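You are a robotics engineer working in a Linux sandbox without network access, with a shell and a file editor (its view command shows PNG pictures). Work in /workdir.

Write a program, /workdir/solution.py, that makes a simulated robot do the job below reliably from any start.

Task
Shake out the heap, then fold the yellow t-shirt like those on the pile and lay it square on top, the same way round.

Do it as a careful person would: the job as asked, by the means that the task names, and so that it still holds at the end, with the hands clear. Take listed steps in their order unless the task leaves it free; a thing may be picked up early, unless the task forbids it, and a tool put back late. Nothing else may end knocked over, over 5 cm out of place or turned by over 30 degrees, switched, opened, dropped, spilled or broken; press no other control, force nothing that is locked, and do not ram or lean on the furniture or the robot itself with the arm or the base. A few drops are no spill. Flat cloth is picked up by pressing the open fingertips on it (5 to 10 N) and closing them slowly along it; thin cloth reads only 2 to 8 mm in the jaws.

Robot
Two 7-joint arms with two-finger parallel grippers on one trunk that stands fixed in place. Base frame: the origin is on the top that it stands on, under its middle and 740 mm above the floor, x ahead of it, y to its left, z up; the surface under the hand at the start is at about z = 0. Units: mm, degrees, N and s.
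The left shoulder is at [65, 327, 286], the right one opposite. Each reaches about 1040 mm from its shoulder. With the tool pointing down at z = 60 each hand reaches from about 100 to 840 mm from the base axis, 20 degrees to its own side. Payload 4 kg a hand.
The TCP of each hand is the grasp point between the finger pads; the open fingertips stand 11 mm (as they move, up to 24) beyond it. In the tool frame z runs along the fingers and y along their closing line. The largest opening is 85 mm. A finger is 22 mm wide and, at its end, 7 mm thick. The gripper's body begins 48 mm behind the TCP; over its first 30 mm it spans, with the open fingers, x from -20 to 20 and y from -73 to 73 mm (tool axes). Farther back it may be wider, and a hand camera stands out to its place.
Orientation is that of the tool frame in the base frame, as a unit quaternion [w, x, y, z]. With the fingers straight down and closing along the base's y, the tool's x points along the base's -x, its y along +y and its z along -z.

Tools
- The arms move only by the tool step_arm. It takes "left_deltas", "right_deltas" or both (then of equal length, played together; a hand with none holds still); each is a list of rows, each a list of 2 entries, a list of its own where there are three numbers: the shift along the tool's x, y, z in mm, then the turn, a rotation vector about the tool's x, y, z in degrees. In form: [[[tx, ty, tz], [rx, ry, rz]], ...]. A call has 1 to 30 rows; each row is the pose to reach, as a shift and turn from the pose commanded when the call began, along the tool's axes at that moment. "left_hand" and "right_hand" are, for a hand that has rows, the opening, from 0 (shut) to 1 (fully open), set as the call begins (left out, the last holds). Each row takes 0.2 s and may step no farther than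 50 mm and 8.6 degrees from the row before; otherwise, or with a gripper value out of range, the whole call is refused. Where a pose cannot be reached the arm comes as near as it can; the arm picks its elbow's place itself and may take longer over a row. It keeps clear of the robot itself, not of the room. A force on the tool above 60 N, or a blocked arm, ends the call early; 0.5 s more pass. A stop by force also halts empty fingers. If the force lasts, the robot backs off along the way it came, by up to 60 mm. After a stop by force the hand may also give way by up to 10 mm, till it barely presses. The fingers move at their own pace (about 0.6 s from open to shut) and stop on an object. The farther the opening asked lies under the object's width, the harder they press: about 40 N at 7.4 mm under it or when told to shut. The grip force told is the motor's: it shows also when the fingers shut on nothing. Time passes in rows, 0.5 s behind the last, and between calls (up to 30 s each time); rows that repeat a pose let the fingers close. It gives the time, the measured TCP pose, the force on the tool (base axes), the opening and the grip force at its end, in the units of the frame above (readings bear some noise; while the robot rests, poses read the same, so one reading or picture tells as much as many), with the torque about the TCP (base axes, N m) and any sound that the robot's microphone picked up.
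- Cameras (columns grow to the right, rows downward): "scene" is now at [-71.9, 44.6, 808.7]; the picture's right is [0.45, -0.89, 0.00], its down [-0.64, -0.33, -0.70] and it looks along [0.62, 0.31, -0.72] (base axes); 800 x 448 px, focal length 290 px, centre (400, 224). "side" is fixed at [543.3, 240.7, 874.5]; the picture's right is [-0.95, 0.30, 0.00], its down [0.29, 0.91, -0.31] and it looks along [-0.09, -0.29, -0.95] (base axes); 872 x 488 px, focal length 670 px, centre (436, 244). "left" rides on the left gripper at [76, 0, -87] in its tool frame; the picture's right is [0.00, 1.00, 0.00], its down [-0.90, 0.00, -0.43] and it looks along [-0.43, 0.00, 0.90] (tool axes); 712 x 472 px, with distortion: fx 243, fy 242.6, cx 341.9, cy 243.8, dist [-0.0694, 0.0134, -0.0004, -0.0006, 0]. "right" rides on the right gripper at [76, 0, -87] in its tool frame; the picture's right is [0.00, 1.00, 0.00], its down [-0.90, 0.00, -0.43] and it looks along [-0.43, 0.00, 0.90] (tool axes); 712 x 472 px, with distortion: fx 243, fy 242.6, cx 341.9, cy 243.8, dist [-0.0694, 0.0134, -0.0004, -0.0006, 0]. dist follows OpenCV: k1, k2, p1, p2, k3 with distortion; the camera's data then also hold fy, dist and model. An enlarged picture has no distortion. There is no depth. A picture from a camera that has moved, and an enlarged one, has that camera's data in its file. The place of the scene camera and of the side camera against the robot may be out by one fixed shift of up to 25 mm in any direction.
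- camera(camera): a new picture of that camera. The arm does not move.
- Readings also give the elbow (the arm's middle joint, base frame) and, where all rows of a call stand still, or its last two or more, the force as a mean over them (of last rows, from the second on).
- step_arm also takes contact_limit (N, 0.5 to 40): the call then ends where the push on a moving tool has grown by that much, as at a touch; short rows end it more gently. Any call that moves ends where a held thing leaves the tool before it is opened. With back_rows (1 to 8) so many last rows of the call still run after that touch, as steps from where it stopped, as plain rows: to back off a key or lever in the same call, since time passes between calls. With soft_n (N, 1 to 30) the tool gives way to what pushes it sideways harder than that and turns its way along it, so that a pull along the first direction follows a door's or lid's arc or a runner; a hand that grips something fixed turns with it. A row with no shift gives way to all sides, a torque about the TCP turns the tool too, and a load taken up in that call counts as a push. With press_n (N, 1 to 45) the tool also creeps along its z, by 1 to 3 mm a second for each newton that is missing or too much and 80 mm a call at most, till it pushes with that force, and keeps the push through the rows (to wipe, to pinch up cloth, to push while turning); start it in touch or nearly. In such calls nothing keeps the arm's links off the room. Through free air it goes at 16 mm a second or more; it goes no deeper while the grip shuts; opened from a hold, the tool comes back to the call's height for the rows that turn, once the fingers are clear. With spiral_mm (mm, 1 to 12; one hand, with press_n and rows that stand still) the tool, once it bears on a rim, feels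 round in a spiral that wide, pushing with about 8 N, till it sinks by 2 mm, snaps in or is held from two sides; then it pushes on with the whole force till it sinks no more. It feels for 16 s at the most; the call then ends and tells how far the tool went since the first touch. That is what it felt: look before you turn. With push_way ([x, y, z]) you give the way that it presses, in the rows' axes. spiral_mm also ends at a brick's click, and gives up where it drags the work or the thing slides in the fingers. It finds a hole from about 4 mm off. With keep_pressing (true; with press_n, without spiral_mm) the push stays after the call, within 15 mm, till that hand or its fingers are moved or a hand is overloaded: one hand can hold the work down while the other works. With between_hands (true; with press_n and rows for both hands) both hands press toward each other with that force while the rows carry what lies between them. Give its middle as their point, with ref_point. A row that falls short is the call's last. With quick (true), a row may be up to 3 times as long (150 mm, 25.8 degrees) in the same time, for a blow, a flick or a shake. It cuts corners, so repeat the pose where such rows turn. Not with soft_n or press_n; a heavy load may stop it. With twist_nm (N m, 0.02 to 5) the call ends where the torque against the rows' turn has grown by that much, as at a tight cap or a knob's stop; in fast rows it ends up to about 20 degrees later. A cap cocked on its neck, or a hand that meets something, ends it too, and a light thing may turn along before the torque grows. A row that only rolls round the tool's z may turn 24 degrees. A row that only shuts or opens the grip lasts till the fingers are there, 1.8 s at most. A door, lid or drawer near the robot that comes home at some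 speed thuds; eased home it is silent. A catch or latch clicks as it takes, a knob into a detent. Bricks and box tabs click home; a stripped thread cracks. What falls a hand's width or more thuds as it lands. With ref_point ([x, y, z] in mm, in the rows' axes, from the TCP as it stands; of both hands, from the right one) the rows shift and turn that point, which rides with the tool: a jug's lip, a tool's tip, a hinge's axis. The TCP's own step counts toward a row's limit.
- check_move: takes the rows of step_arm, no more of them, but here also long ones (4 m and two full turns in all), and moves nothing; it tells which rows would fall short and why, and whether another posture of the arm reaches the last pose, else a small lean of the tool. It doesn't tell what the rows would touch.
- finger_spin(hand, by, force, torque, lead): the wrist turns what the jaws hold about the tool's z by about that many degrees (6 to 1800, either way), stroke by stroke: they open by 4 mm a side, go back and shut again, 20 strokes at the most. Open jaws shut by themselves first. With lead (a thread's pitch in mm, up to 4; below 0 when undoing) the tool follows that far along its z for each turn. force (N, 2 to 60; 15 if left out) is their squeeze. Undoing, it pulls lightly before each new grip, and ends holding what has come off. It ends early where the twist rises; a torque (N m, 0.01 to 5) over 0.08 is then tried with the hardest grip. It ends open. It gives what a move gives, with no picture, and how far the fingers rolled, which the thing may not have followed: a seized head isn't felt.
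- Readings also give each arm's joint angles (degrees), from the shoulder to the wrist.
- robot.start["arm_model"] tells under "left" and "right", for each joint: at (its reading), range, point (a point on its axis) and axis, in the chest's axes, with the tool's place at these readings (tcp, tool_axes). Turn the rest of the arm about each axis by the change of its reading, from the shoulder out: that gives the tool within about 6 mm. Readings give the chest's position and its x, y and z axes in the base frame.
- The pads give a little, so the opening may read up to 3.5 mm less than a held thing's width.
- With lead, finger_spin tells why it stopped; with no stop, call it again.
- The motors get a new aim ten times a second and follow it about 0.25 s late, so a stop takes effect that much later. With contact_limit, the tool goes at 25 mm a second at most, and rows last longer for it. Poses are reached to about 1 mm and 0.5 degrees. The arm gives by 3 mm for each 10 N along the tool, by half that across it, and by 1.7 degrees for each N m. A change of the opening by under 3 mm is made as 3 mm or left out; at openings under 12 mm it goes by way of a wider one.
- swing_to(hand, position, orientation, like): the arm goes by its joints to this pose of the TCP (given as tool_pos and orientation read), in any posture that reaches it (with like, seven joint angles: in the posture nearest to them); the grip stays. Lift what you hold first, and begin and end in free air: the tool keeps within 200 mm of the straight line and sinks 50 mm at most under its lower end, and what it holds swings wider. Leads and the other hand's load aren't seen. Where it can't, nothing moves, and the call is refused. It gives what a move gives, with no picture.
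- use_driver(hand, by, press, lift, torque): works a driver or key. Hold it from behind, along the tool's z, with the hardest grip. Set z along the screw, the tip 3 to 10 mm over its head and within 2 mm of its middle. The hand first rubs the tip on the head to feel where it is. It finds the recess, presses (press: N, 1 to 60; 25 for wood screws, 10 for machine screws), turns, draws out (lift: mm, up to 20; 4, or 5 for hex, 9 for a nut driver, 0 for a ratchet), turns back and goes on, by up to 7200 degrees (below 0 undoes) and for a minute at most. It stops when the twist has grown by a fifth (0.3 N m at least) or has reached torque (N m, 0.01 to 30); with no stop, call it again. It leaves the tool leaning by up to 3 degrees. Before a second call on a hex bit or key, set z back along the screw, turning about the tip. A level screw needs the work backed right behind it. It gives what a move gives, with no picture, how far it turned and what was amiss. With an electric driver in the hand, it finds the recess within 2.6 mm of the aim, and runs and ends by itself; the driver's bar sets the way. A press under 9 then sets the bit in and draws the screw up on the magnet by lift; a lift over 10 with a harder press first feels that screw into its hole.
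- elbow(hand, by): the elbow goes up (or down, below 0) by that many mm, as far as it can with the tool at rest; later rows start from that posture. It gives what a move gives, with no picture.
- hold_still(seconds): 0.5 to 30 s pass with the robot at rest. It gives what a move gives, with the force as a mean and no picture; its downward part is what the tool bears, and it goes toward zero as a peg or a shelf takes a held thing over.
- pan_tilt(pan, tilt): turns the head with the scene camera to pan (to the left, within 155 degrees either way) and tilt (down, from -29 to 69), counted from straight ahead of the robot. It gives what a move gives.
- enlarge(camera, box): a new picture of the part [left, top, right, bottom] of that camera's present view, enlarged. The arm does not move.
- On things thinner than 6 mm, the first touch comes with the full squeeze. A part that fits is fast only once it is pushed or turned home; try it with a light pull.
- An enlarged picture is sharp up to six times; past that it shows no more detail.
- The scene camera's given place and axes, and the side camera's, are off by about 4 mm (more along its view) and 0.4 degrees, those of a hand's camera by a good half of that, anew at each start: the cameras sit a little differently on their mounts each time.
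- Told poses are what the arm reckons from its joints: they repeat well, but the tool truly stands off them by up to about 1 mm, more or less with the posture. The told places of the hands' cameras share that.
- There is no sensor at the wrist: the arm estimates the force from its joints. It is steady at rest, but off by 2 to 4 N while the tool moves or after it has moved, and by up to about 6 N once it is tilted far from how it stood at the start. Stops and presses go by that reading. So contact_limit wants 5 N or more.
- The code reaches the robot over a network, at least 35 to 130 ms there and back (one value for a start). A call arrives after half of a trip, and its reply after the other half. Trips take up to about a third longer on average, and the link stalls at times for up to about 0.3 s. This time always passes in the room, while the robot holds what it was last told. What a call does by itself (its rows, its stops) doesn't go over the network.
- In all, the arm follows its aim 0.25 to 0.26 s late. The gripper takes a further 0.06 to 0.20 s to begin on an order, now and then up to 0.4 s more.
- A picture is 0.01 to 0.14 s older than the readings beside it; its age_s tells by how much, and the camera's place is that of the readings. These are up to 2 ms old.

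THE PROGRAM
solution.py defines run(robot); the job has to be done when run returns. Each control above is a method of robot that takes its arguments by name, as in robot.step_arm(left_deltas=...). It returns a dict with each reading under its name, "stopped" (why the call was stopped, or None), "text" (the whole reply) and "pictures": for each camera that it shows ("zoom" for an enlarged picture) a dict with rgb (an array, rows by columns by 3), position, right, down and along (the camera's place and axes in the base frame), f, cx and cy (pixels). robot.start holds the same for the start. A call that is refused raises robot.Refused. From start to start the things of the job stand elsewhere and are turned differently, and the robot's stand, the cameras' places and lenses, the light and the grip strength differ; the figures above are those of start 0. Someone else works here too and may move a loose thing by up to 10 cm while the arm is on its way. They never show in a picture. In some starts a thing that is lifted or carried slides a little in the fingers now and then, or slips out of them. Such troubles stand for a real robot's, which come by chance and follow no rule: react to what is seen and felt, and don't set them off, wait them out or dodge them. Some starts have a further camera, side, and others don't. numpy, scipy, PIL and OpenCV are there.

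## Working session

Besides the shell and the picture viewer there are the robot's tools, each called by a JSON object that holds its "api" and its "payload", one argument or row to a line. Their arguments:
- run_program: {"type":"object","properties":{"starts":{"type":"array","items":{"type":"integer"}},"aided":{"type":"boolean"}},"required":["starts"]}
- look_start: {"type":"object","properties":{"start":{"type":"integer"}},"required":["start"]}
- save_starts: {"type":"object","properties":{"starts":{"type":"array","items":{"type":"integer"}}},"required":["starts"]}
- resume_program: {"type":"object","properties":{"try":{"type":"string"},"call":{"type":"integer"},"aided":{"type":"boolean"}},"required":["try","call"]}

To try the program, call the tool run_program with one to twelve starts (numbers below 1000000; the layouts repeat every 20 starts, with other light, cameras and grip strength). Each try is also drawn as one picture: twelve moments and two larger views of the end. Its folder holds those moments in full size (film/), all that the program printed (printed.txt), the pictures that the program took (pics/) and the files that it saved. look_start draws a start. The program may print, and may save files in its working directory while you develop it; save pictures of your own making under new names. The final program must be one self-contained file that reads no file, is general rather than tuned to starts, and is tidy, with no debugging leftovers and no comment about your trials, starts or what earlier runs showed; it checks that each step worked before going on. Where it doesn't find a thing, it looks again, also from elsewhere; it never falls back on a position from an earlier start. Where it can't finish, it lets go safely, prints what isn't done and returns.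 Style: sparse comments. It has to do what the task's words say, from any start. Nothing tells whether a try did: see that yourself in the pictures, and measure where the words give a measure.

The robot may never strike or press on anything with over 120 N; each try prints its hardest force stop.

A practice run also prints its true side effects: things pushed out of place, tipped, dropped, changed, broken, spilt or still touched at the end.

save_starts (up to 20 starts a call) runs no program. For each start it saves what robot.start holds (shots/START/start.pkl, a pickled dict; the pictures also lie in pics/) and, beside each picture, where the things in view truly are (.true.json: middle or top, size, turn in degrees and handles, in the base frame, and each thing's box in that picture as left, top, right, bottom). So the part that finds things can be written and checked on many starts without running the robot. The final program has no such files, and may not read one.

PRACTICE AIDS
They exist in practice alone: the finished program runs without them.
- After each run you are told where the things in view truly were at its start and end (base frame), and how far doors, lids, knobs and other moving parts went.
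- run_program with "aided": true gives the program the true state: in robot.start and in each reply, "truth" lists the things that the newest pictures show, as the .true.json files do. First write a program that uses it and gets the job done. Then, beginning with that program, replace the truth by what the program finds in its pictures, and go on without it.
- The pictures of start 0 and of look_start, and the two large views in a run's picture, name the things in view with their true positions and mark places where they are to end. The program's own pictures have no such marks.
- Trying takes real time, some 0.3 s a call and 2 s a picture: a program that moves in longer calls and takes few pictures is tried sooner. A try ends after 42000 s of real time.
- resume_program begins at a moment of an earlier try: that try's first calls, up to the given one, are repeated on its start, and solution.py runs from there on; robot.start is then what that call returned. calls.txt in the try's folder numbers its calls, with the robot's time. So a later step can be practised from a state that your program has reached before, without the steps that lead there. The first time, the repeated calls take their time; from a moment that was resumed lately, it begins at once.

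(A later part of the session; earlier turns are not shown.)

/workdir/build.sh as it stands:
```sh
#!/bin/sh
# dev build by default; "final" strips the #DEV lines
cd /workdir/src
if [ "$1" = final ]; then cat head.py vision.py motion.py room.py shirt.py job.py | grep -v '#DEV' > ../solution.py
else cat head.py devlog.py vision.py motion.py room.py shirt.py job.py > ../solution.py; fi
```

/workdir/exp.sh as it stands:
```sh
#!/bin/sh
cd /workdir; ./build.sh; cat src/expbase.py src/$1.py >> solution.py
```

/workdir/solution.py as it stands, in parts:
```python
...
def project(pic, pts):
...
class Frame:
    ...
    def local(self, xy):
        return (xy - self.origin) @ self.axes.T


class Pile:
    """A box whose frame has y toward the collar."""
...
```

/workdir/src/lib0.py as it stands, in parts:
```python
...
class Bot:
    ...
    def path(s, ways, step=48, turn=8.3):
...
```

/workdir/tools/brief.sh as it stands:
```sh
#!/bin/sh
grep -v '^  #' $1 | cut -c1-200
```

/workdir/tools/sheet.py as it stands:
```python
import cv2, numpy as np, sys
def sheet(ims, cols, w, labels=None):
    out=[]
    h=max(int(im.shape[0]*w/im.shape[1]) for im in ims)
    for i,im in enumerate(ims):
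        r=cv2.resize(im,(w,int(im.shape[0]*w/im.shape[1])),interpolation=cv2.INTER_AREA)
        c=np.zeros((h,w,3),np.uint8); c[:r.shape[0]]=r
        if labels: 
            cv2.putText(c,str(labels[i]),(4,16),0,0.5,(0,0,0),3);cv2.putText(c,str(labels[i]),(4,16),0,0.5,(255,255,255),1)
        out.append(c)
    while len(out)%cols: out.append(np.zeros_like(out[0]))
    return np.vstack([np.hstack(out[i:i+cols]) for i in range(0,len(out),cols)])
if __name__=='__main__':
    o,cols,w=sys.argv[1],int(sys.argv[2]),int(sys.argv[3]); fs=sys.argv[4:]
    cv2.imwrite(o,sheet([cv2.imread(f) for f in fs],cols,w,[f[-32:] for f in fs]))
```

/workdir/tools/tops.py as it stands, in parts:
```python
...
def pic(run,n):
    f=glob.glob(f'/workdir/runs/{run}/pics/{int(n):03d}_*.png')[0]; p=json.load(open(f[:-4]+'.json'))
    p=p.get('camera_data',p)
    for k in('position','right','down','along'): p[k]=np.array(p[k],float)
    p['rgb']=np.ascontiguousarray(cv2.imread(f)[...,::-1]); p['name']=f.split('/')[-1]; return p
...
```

```bash
cd /workdir && cut -c1-260 runs/008_start0/log.txt | sed 's/q\[[^]]*\]//g' | awk '!/camera (scene|right)/' | cut -c1-200; ls runs/008_start0/pics/*.png | xargs -n1 basename | tr '\n' ' '
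```

```text
  #1 camera left truth [[193, 26, 16], [391, -257, 16], [663, -105, -72], [426, 270, 7]] [635, 118, 2] 0.88 25.0
   sight 1 [470.  10.]
fit [ 254. -148.   34.] [ 7. 23.]
  #3 t=127.3 pinch 7 L[371.  99. 264.] F[-1. -0.  0.] w38.5  R[ 526. -132.  265.] F[-1.  1.  0.] w38.5   
  #4 t=129.9 pinch 6 L[372.  99.  28.] F[-3. -1. -1.] w38.5  R[ 528. -134.   28.] F[-0.  2.  0.] w38.5   
  #5 t=130.9 pinch 2 L[371. 100.  25.] F[-2. -2.  5.] w38.5  R[ 528. -133.   25.] F[-0.  1.  6.] w38.5   
  #6 t=132.6 pinch 3 L[372.  99.  26.] F[-2. -1.  8.] w3.5  R[ 527. -133.   26.] F[-1.  1.  7.] w3.5   
  #7 t=133.4 pinch 1 L[370. 100.  31.] F[-1. -1. -0.] w3.5  R[ 526. -133.   30.] F[-1.  0. -1.] w3.5   
  #8 camera left truth [[204, 35, 15], [402, -248, 17], [637, -126, -74], [413, 260, 6]] [621, 103, 2] 0.82 26.0
  #9 camera side truth [[204, 35, 15], [402, -248, 17], [637, -126, -74], [413, 260, 6]] [621, 103, 2] 0.82 26.0
  #10 t=137.1  10 L[456. 208. 303.] F[-1. -1. -1.] w3.5  R[650.   8. 305.] F[-1.  3. -0.] w3.2   
  #12 camera side truth [[412, 174, 56], [631, -13, 55], [646, -50, 139], [401, 259, 131]] [563, 121, 63] 0.12 293.0
  #13 t=138.8 lay 1 L[480. 233. 270.] F[-3. -1. -0.] w3.5  R[675.  34. 269.] F[-1.  1. -1.] w3.2   
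  #14 t=141.3 lay 9 L[278.  31.  34.] F[0. 2. 2.] w3.5  R[ 475. -165.   35.] F[0. 1. 1.] w3.2   
  #15 camera side truth [[385, 192, 1], [638, -20, 2], [565, -133, 1], [317, 171, 1]] [526, 89, 6] 0.51 31.0
  #16 camera left truth [[385, 192, 1], [638, -20, 2], [565, -133, 1], [317, 171, 1]] [526, 89, 6] 0.51 31.0
  #17 t=142.8 release 1 L[278.  31.  33.] F[ 0.  1. -0.] w35.5  R[ 477. -166.   33.] F[-0.  1. -0.] w36.5   
  #18 t=144.8 release 3 L[250.   2. 128.] F[-2. -1. -1.] w35.5  R[ 448. -194.  126.] F[-2.  1. -0.] w36.5   
  #19 t=146.5 look/view 5 L[305. 138. 423.] F[-2. -0. -2.] w84.8  R[ 481. -120.  425.] F[-0.  2.  0.] w85.2   
  #20 camera left truth [[385, 192, 1], [638, -21, 2], [561, -137, 1], [312, 167, 1]] [525, 87, 7] 0.53 30.0
   sight 2 [449.   4.]
  #23 camera side truth [[385, 192, 1], [638, -21, 2], [561, -137, 1], [312, 167, 1]] [525, 87, 7] 0.53 30.0
fit [363. -80.  45.] [ 6. 14.]
  #24 t=149.1 pinch 6 L[576. -13. 265.] F[-3. -0.  0.] w38.5  R[ 448. -141.  264.] F[-0.  0.  0.] w37.5   
  #25 t=151.0 pinch 6 L[575. -15.  31.] F[-3.  0.  2.] w38.5  R[ 450. -142.   31.] F[-1. -0.  2.] w37.5   
  #26 t=152.0 pinch 2 L[576. -13.  28.] F[-1.  0.  2.] w38.5  R[ 449. -141.   28.] F[-1.  0.  2.] w37.5   
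  #27 t=153.6 pinch 3 L[576. -13.  29.] F[-1. -2.  7.] w4.8  R[ 450. -140.   28.] F[-0.  3.  5.] w4.0   
  #28 t=154.4 pinch 1 L[574. -12.  32.] F[-2. -2.  0.] w4.8  R[ 448. -142.   31.] F[-0.  2. -0.] w4.0   
  #29 camera left truth [[390, 186, 2], [634, -19, 2], [560, -137, 1], [311, 165, 1]] [534, 76, 7] 0.5 28.0
  #31 camera side truth [[390, 186, 2], [634, -19, 2], [560, -137, 1], [311, 165, 1]] [534, 76, 7] 0.5 28.0
  #32 t=157.9  11 L[457. 102. 454.] F[-2.  1. -1.] w4.8  R[331. -24. 453.] F[-0.  1. -2.] w4.0   
  #34 camera side truth [[503, 77, 146], [490, 120, 381], [424, 31, 292], [394, 69, 68]] [476, 130, 336] 0.1 446.0
  #35 t=162.5  18 L[292. 463. 453.] F[-2. -1. -1.] w4.8  R[439. 358. 448.] F[-2.  4. -1.] w4.0   
  #37 camera side truth [[309, 506, 142], [271, 493, 374], [378, 452, 296], [336, 397, 69]] [263, 475, 333] 0.11 445.0
  #38 t=165.3  6 L[240. 378. 321.] F[-2.  0. -0.] w4.8  R[392. 281. 320.] F[-0.  2.  1.] w4.0   
  #40 camera side truth [[273, 452, 43], [229, 415, 234], [317, 360, 160], [339, 404, 42]] [208, 386, 201] 0.13 313.0
  #41 t=166.9  4 L[202. 313. 234.] F[-1. -0.  1.] w4.8  R[356. 221. 235.] F[-1.  1. -0.] w3.5   
  #43 camera side truth [[270, 446, 53], [190, 350, 148], [280, 301, 73], [339, 404, 42]] [168, 323, 116] 0.22 226.0
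  #44 t=168.5  4 L[250. 396. 170.] F[-2. -2.  1.] w4.8  R[404. 300. 170.] F[-1.  1.  1.] w3.5   
  #46 camera side truth [[269, 444, 54], [222, 410, 81], [283, 313, 51], [339, 404, 42]] [197, 366, 67] 0.22 162.0
  #47 t=171.2  8 L[309. 493.  83.] F[-2. -1.  0.] w4.5  R[454. 385.  84.] F[-1.  1.  1.] w3.5   
  #49 camera side truth [[273, 449, 44], [246, 445, 44], [304, 341, 52], [339, 404, 42]] [232, 420, 52] 0.25 85.0
  #50 camera left truth [[273, 449, 44], [246, 445, 44], [304, 341, 52], [339, 404, 42]] [232, 420, 52] 0.25 85.0
  #52 t=172.4  1 L[309. 494.  77.] F[-2. -1.  3.] w4.5  R[455. 385.  79.] F[-2.  2.  3.] w3.5   
  #53 t=173.7 release 1 L[309. 494.  77.] F[-2. -0.  2.] w30.5  R[455. 384.  77.] F[0. 3. 4.] w30.0   
  #54 t=175.0 release 3 L[331. 528. 170.] F[-2. -0.  1.] w30.5  R[473. 417. 173.] F[-1.  3.  3.] w29.5   
  #56 camera side truth [[274, 448, 44], [247, 444, 44], [307, 339, 52], [339, 404, 42]] [236, 422, 51] 0.27 83.0
  #57 t=179.5  12 R[ 318. -480.  406.] F[ 0.  0. -0.] w29.5   
  #58 t=182.3  11 L[292. 274. 365.] F[-1.  1. -0.] w85.2   
  #59 camera left truth [[274, 448, 44], [247, 444, 44], [307, 339, 52], [339, 404, 42]] [236, 422, 51] 0.27 83.0
  #60 t=183.7  3 L[265. 452. 363.] F[-2. -2.  1.] w85.2   
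  #61 camera left truth [[274, 448, 44], [247, 444, 44], [307, 339, 52], [339, 404, 42]] [236, 422, 51] 0.27 83.0
  #63 camera side truth [[274, 448, 44], [247, 444, 44], [307, 339, 52], [339, 404, 42]] [236, 422, 51] 0.27 83.0
102_left.png 104_right.png 111_left.png 112_side.png 114_scene.png 115_side.png 118_side.png 119_left.png 124_left.png 125_right.png 126_scene.png 127_side.png 133_left.png 134_right.png 135_side.png 138_scene.png 139_side.png 141_scene.png 142_side.png 144_scene.png 145_side.png 147_scene.png 148_side.png 150_scene.png 151_side.png 153_scene.png 154_side.png 155_left.png 156_right.png 160_scene.png 161_side.png 164_left.png 166_left.png 167_scene.png 168_side.png 
```

View /workdir/runs/008_start0/film.png

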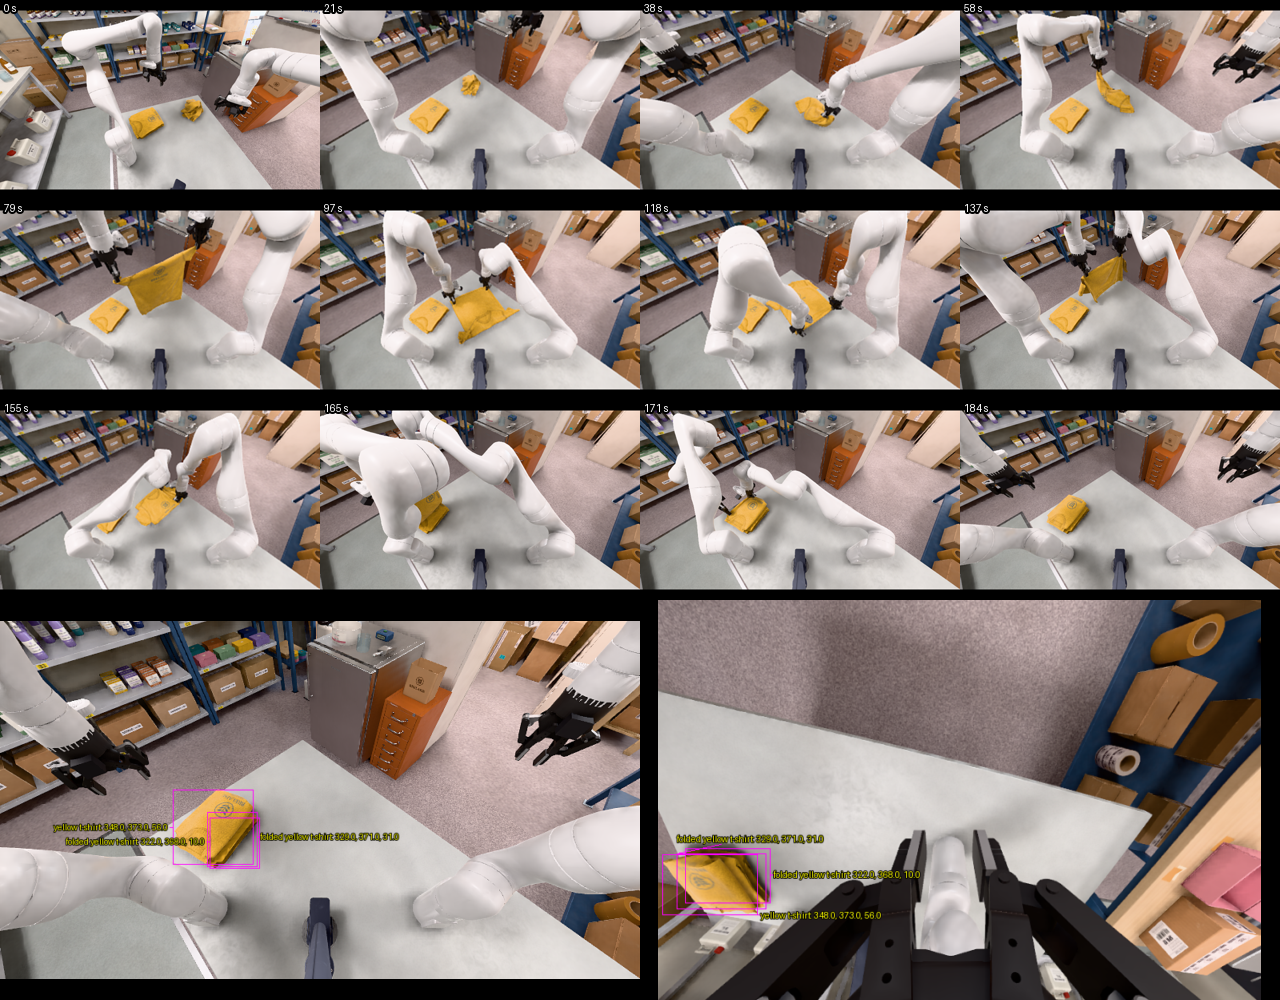

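```bash
cd /workdir && python tools/tops.py v/a.png c=440,0 h=330 r=1.1 z=5 cols=2 008_start0 102,104 124,125 && python tools/tops.py v/b.png c=329,371 h=190 r=.63 z=58 cols=2 008_start0 164 166 && python - <<'E'
import cv2,numpy as np
a=cv2.imread('/workdir/v/a.png'); b=cv2.imread('/workdir/v/b.png'); w=min(a.shape[1],b.shape[1]); cv2.imwrite('/workdir/v/a.png',np.vstack([a[:,:w],b[:,:w]]))
import sys; sys.path.insert(0,'/workdir/tools')
from sheet import sheet
R='/workdir/runs/008_start0/pics/'
ims=[cv2.imread(R+n+'.png') for n in '119_left 133_left 134_right 155_left 156_right 164_left'.split()]
ims+=[cv2.imread(R+n+'.png')[150:420,200:610] for n in '142_side 145_side 148_side 151_side 154_side 168_side'.split()]
ims=[cv2.resize(i,(480,318)) for i in ims]
cv2.imwrite('/workdir/v/b.png',sheet(ims,3,480,list(range(12))))
E
```

```text
(no output)
```

View /workdir/v/a.png

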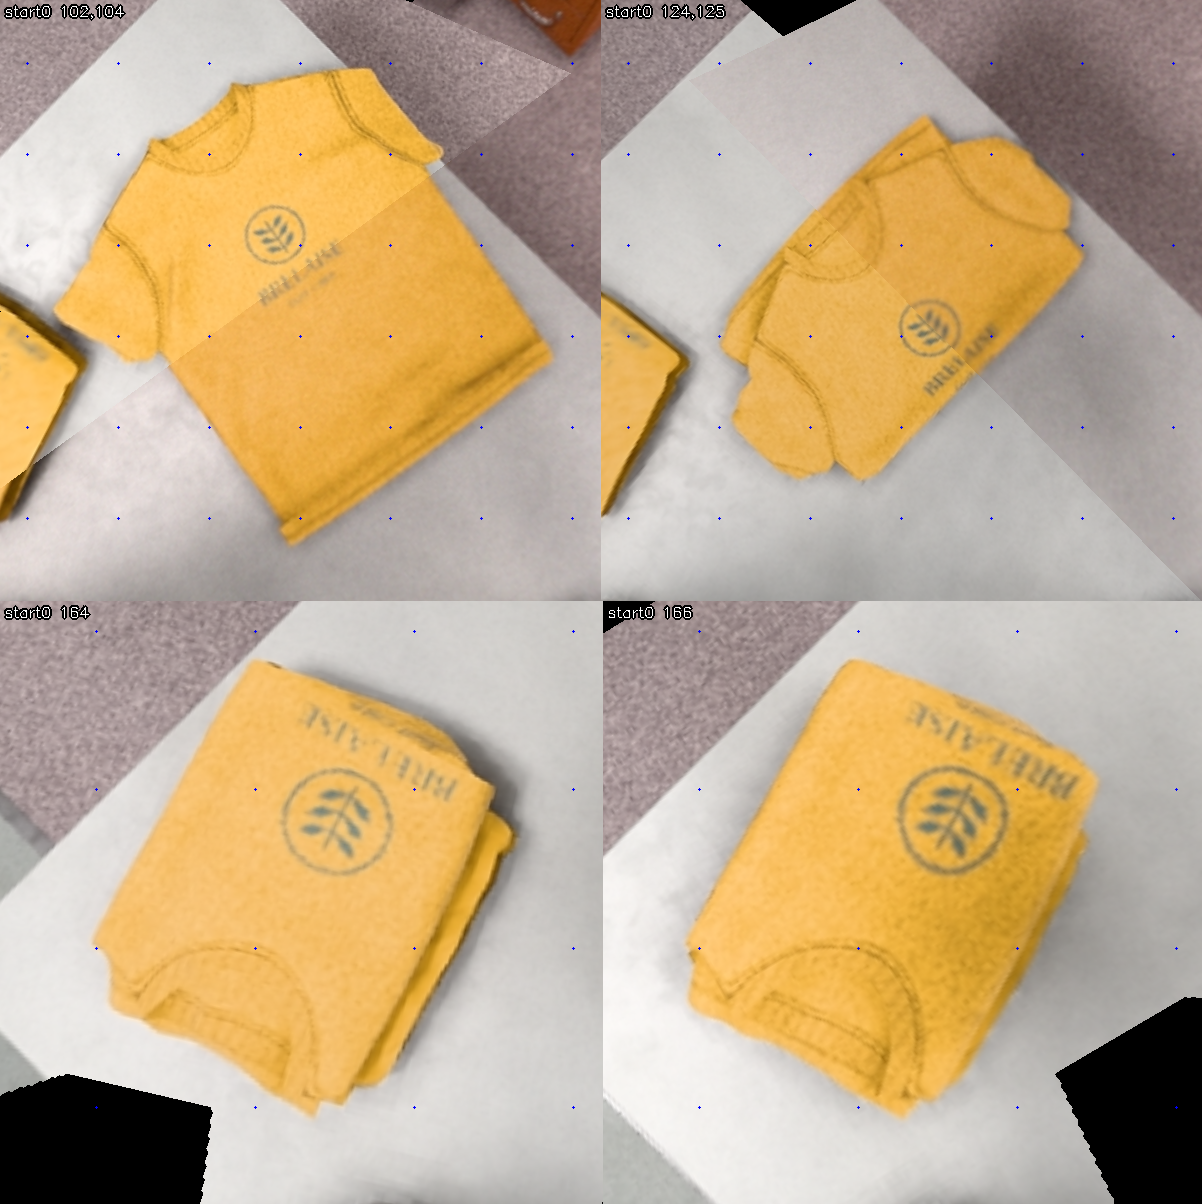

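View /workdir/v/b.png

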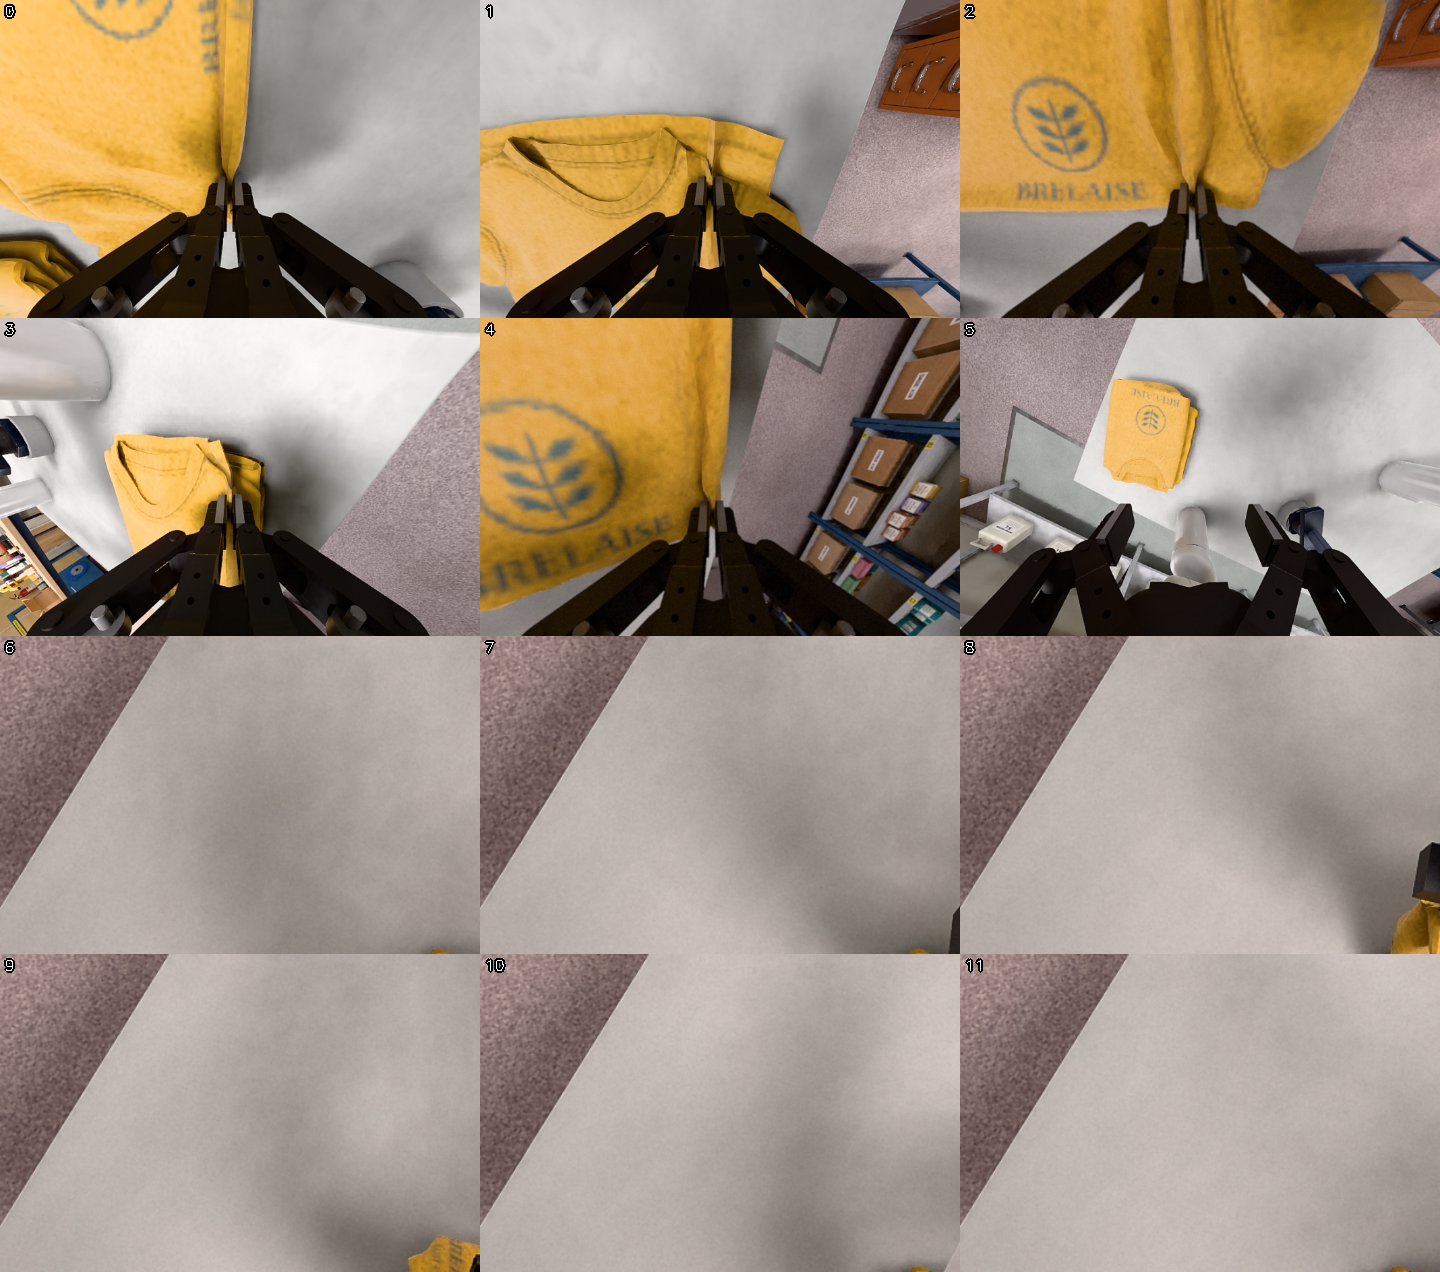

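```bash
cd /workdir && cat > tools/crop.py <<'E'
"crop.py out run x,y,z half cols n1 n2 ...: crops round a place"
import sys,cv2,numpy as np; sys.path[:0]=['/workdir','/workdir/tools']
import solution as S; from tops import pic; from sheet import sheet
out,run,c,half,cols,*ns=sys.argv[1:]; c=np.array(c.split(','),float); ims=[]
for n in ns:
    if '_start' in n: run=n; continue
    p=pic(run,n); u,v=S.project(p,c); r=float(half)*p['f']/((c-p['position'])@p['along']); k=200/r
    ims.append(cv2.warpAffine(p['rgb'][...,::-1],np.array([[k,0,200-k*u],[0,k,170-k*v]]),(400,340),flags=cv2.INTER_CUBIC))
cv2.imwrite(out,sheet(ims,int(cols),400,[n for n in ns if '_start' not in n]))
E
python tools/crop.py v/a.png 008_start0 329,371,90 230 4 144 147 150 153 145 148 151 154 160 167 161 168
```

```text
(no output)
```

View /workdir/v/a.png

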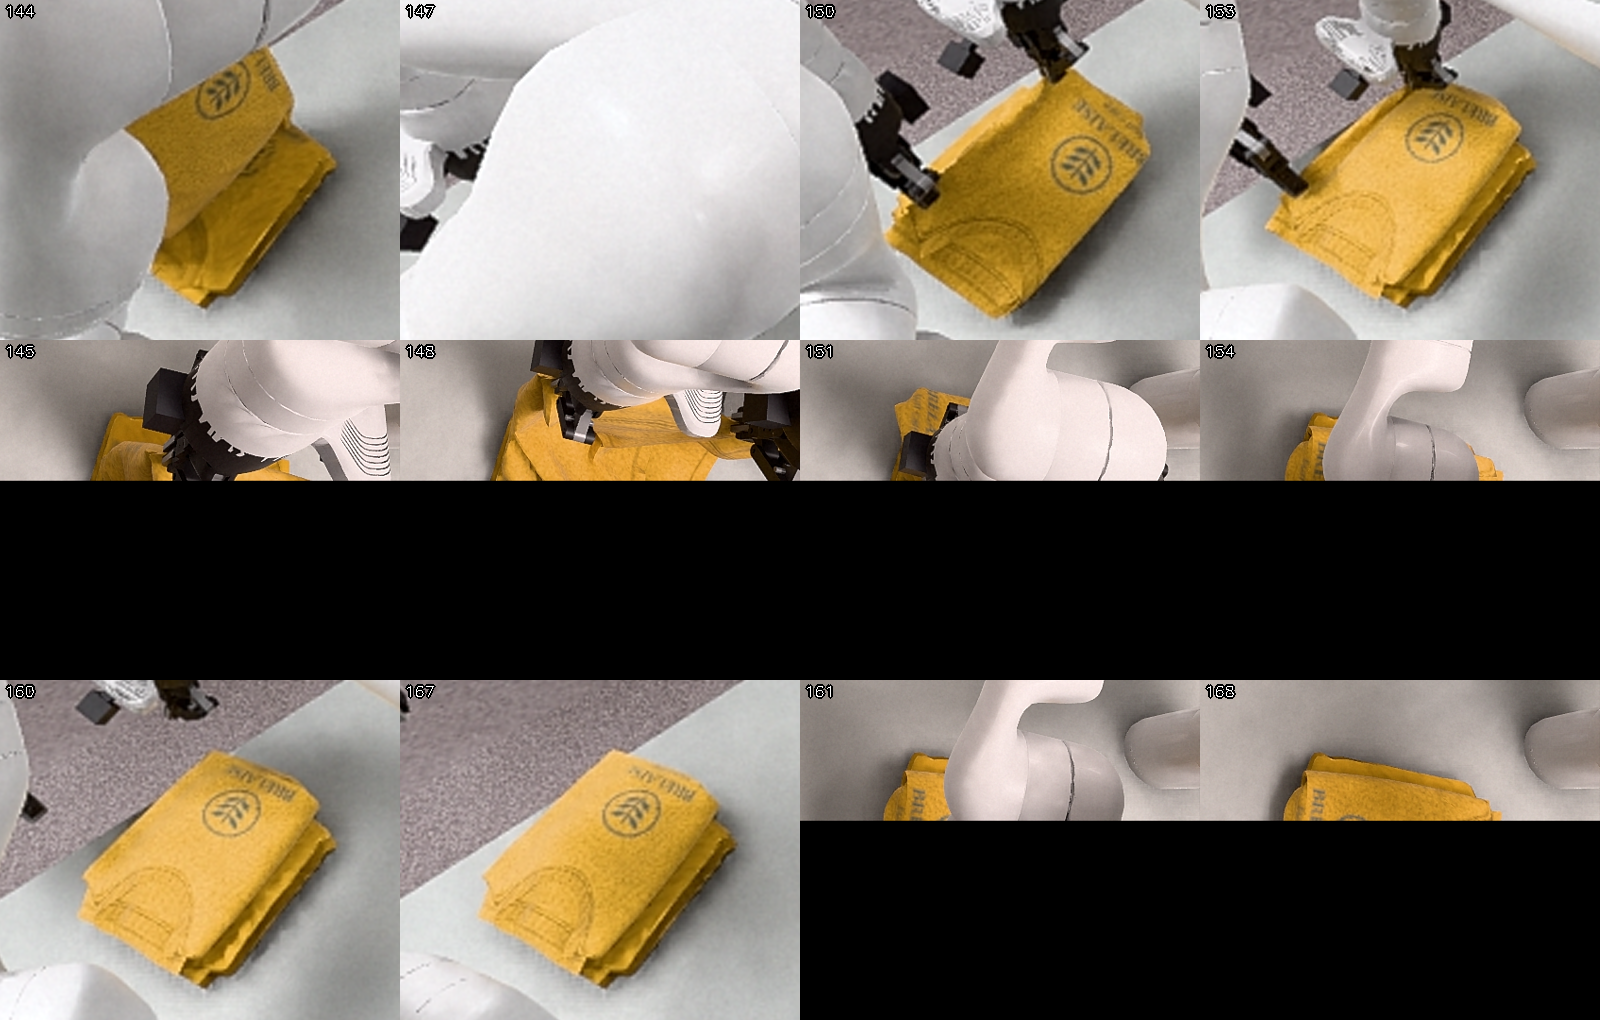

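```bash
cd /workdir
python - <<'E'
import sys; sys.path[:0]=['/workdir','/workdir/tools']
import solution as S, numpy as np
from tops import pic
a,b=pic('008_start0',164),pic('008_start0',166); P=S.Pile(329,371,149,203,228,41).frame
print(a['position'],b['position'],P.local(a['position'][:2]),P.local(b['position'][:2]))
def w(u,v): return np.array([329+(902-v)*.63,371+(301-u)*.63,58])
for n,p,q in [('Bcr',(255,660),(852,660)),('Acr',(492,785),(1098,778)),('logo',(336,821),(952,819)),('B of text',(447,778),(1068,770)),('E of text',(308,716),(916,714)),('Bcol',(97,947),(688,945)),('hemB',(110,1003),(692,1003)),('hemA',(315,1115),(907,1116)),('Acol',(347,1103),(935,1098)),('bulge',(425,712),(1022,718))]:
    A,B=w(*p),w(q[0]-602,q[1]); da,db=A-a['position'],B-b['position']
    t=np.linalg.lstsq(np.c_[da,-db],b['position']-a['position'],rcond=None)[0]; X=(a['position']+t[0]*da+b['position']+t[1]*db)/2
    print(n,P.local(X[:2]),round(X[2]))
E
for s in 0 12 4 2 7 18; do echo "== $s"; tools/brief.sh runs/007_start$s/log.txt | grep -E 'span|fit|LOST'; done
python tools/tops.py v/a.png c=450,30 h=400 r=1.6 z=4 cols=3 007_start12 67,68 105,106 007_start4 65,66 104,105 007_start2 66,67 104,105 007_start7 66,67 105,106 007_start18 84,85 121,122 007_start0 67,68 93,94
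```

```text
[359. 256. 457.] [326. 488. 455.] [-84. -85.] [99. 63.]
Bcr [ 106. -116.] 53
Acr [ -64. -126.] 63
logo [  4. -56.] 73
B of text [ -40. -114.] 78
E of text [  55. -103.] 65
Bcol [102.  95.] 46
hemB [ 80. 127.] 35
hemA [-76. 116.] 47
Acol [-89.  98.] 44
bulge [  -5. -142.] 52
== 0
span 498
shirt fit 0.9 (array([234., 333.]), array([-234.,  333.])) [-18.  36.   0.]
span 315
shirt fit 0.96 (array([153.,  42.]), array([-153.,   18.])) [-18.  -6.   4.]
span 375
LOST the sides are not folded straight
== 12
span 606
shirt fit 0.69 (array([-153.,   18.]), array([156., 411.])) [-48. -12.   8.]
span 527
shirt fit 0.84 (array([153.,  42.]), array([-156.,  411.])) [-18. -18.   0.]
== 4
span 400
shirt fit 0.85 (array([234., 333.]), array([-156.,  186.])) [-24.  -6.   7.]
span 483
shirt fit 0.75 (array([180., 396.]), array([-153.,   90.])) [-48. -18.   0.]
== 2
span 558
shirt fit 0.7 (array([-153.,   18.]), array([156., 411.])) [-36. -48.   0.]
span 474
shirt fit 0.85 (array([201., 381.]), array([-153.,  138.])) [-24.  12.   2.]
== 7
span 606
shirt fit 0.75 (array([-153.,   18.]), array([156., 411.])) [12. 48. -5.]
span 564
shirt fit 0.63 (array([-153.,   18.]), array([156., 411.])) [18.  6.  2.]
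== 18
LOST the cloth slipped out
span 606
shirt fit 0.55 (array([-153.,   18.]), array([156., 411.])) [-24.  48.  -4.]
span 494
shirt fit 0.86 (array([153.,  90.]), array([-180.,  396.])) [-36. -30.   4.]
```

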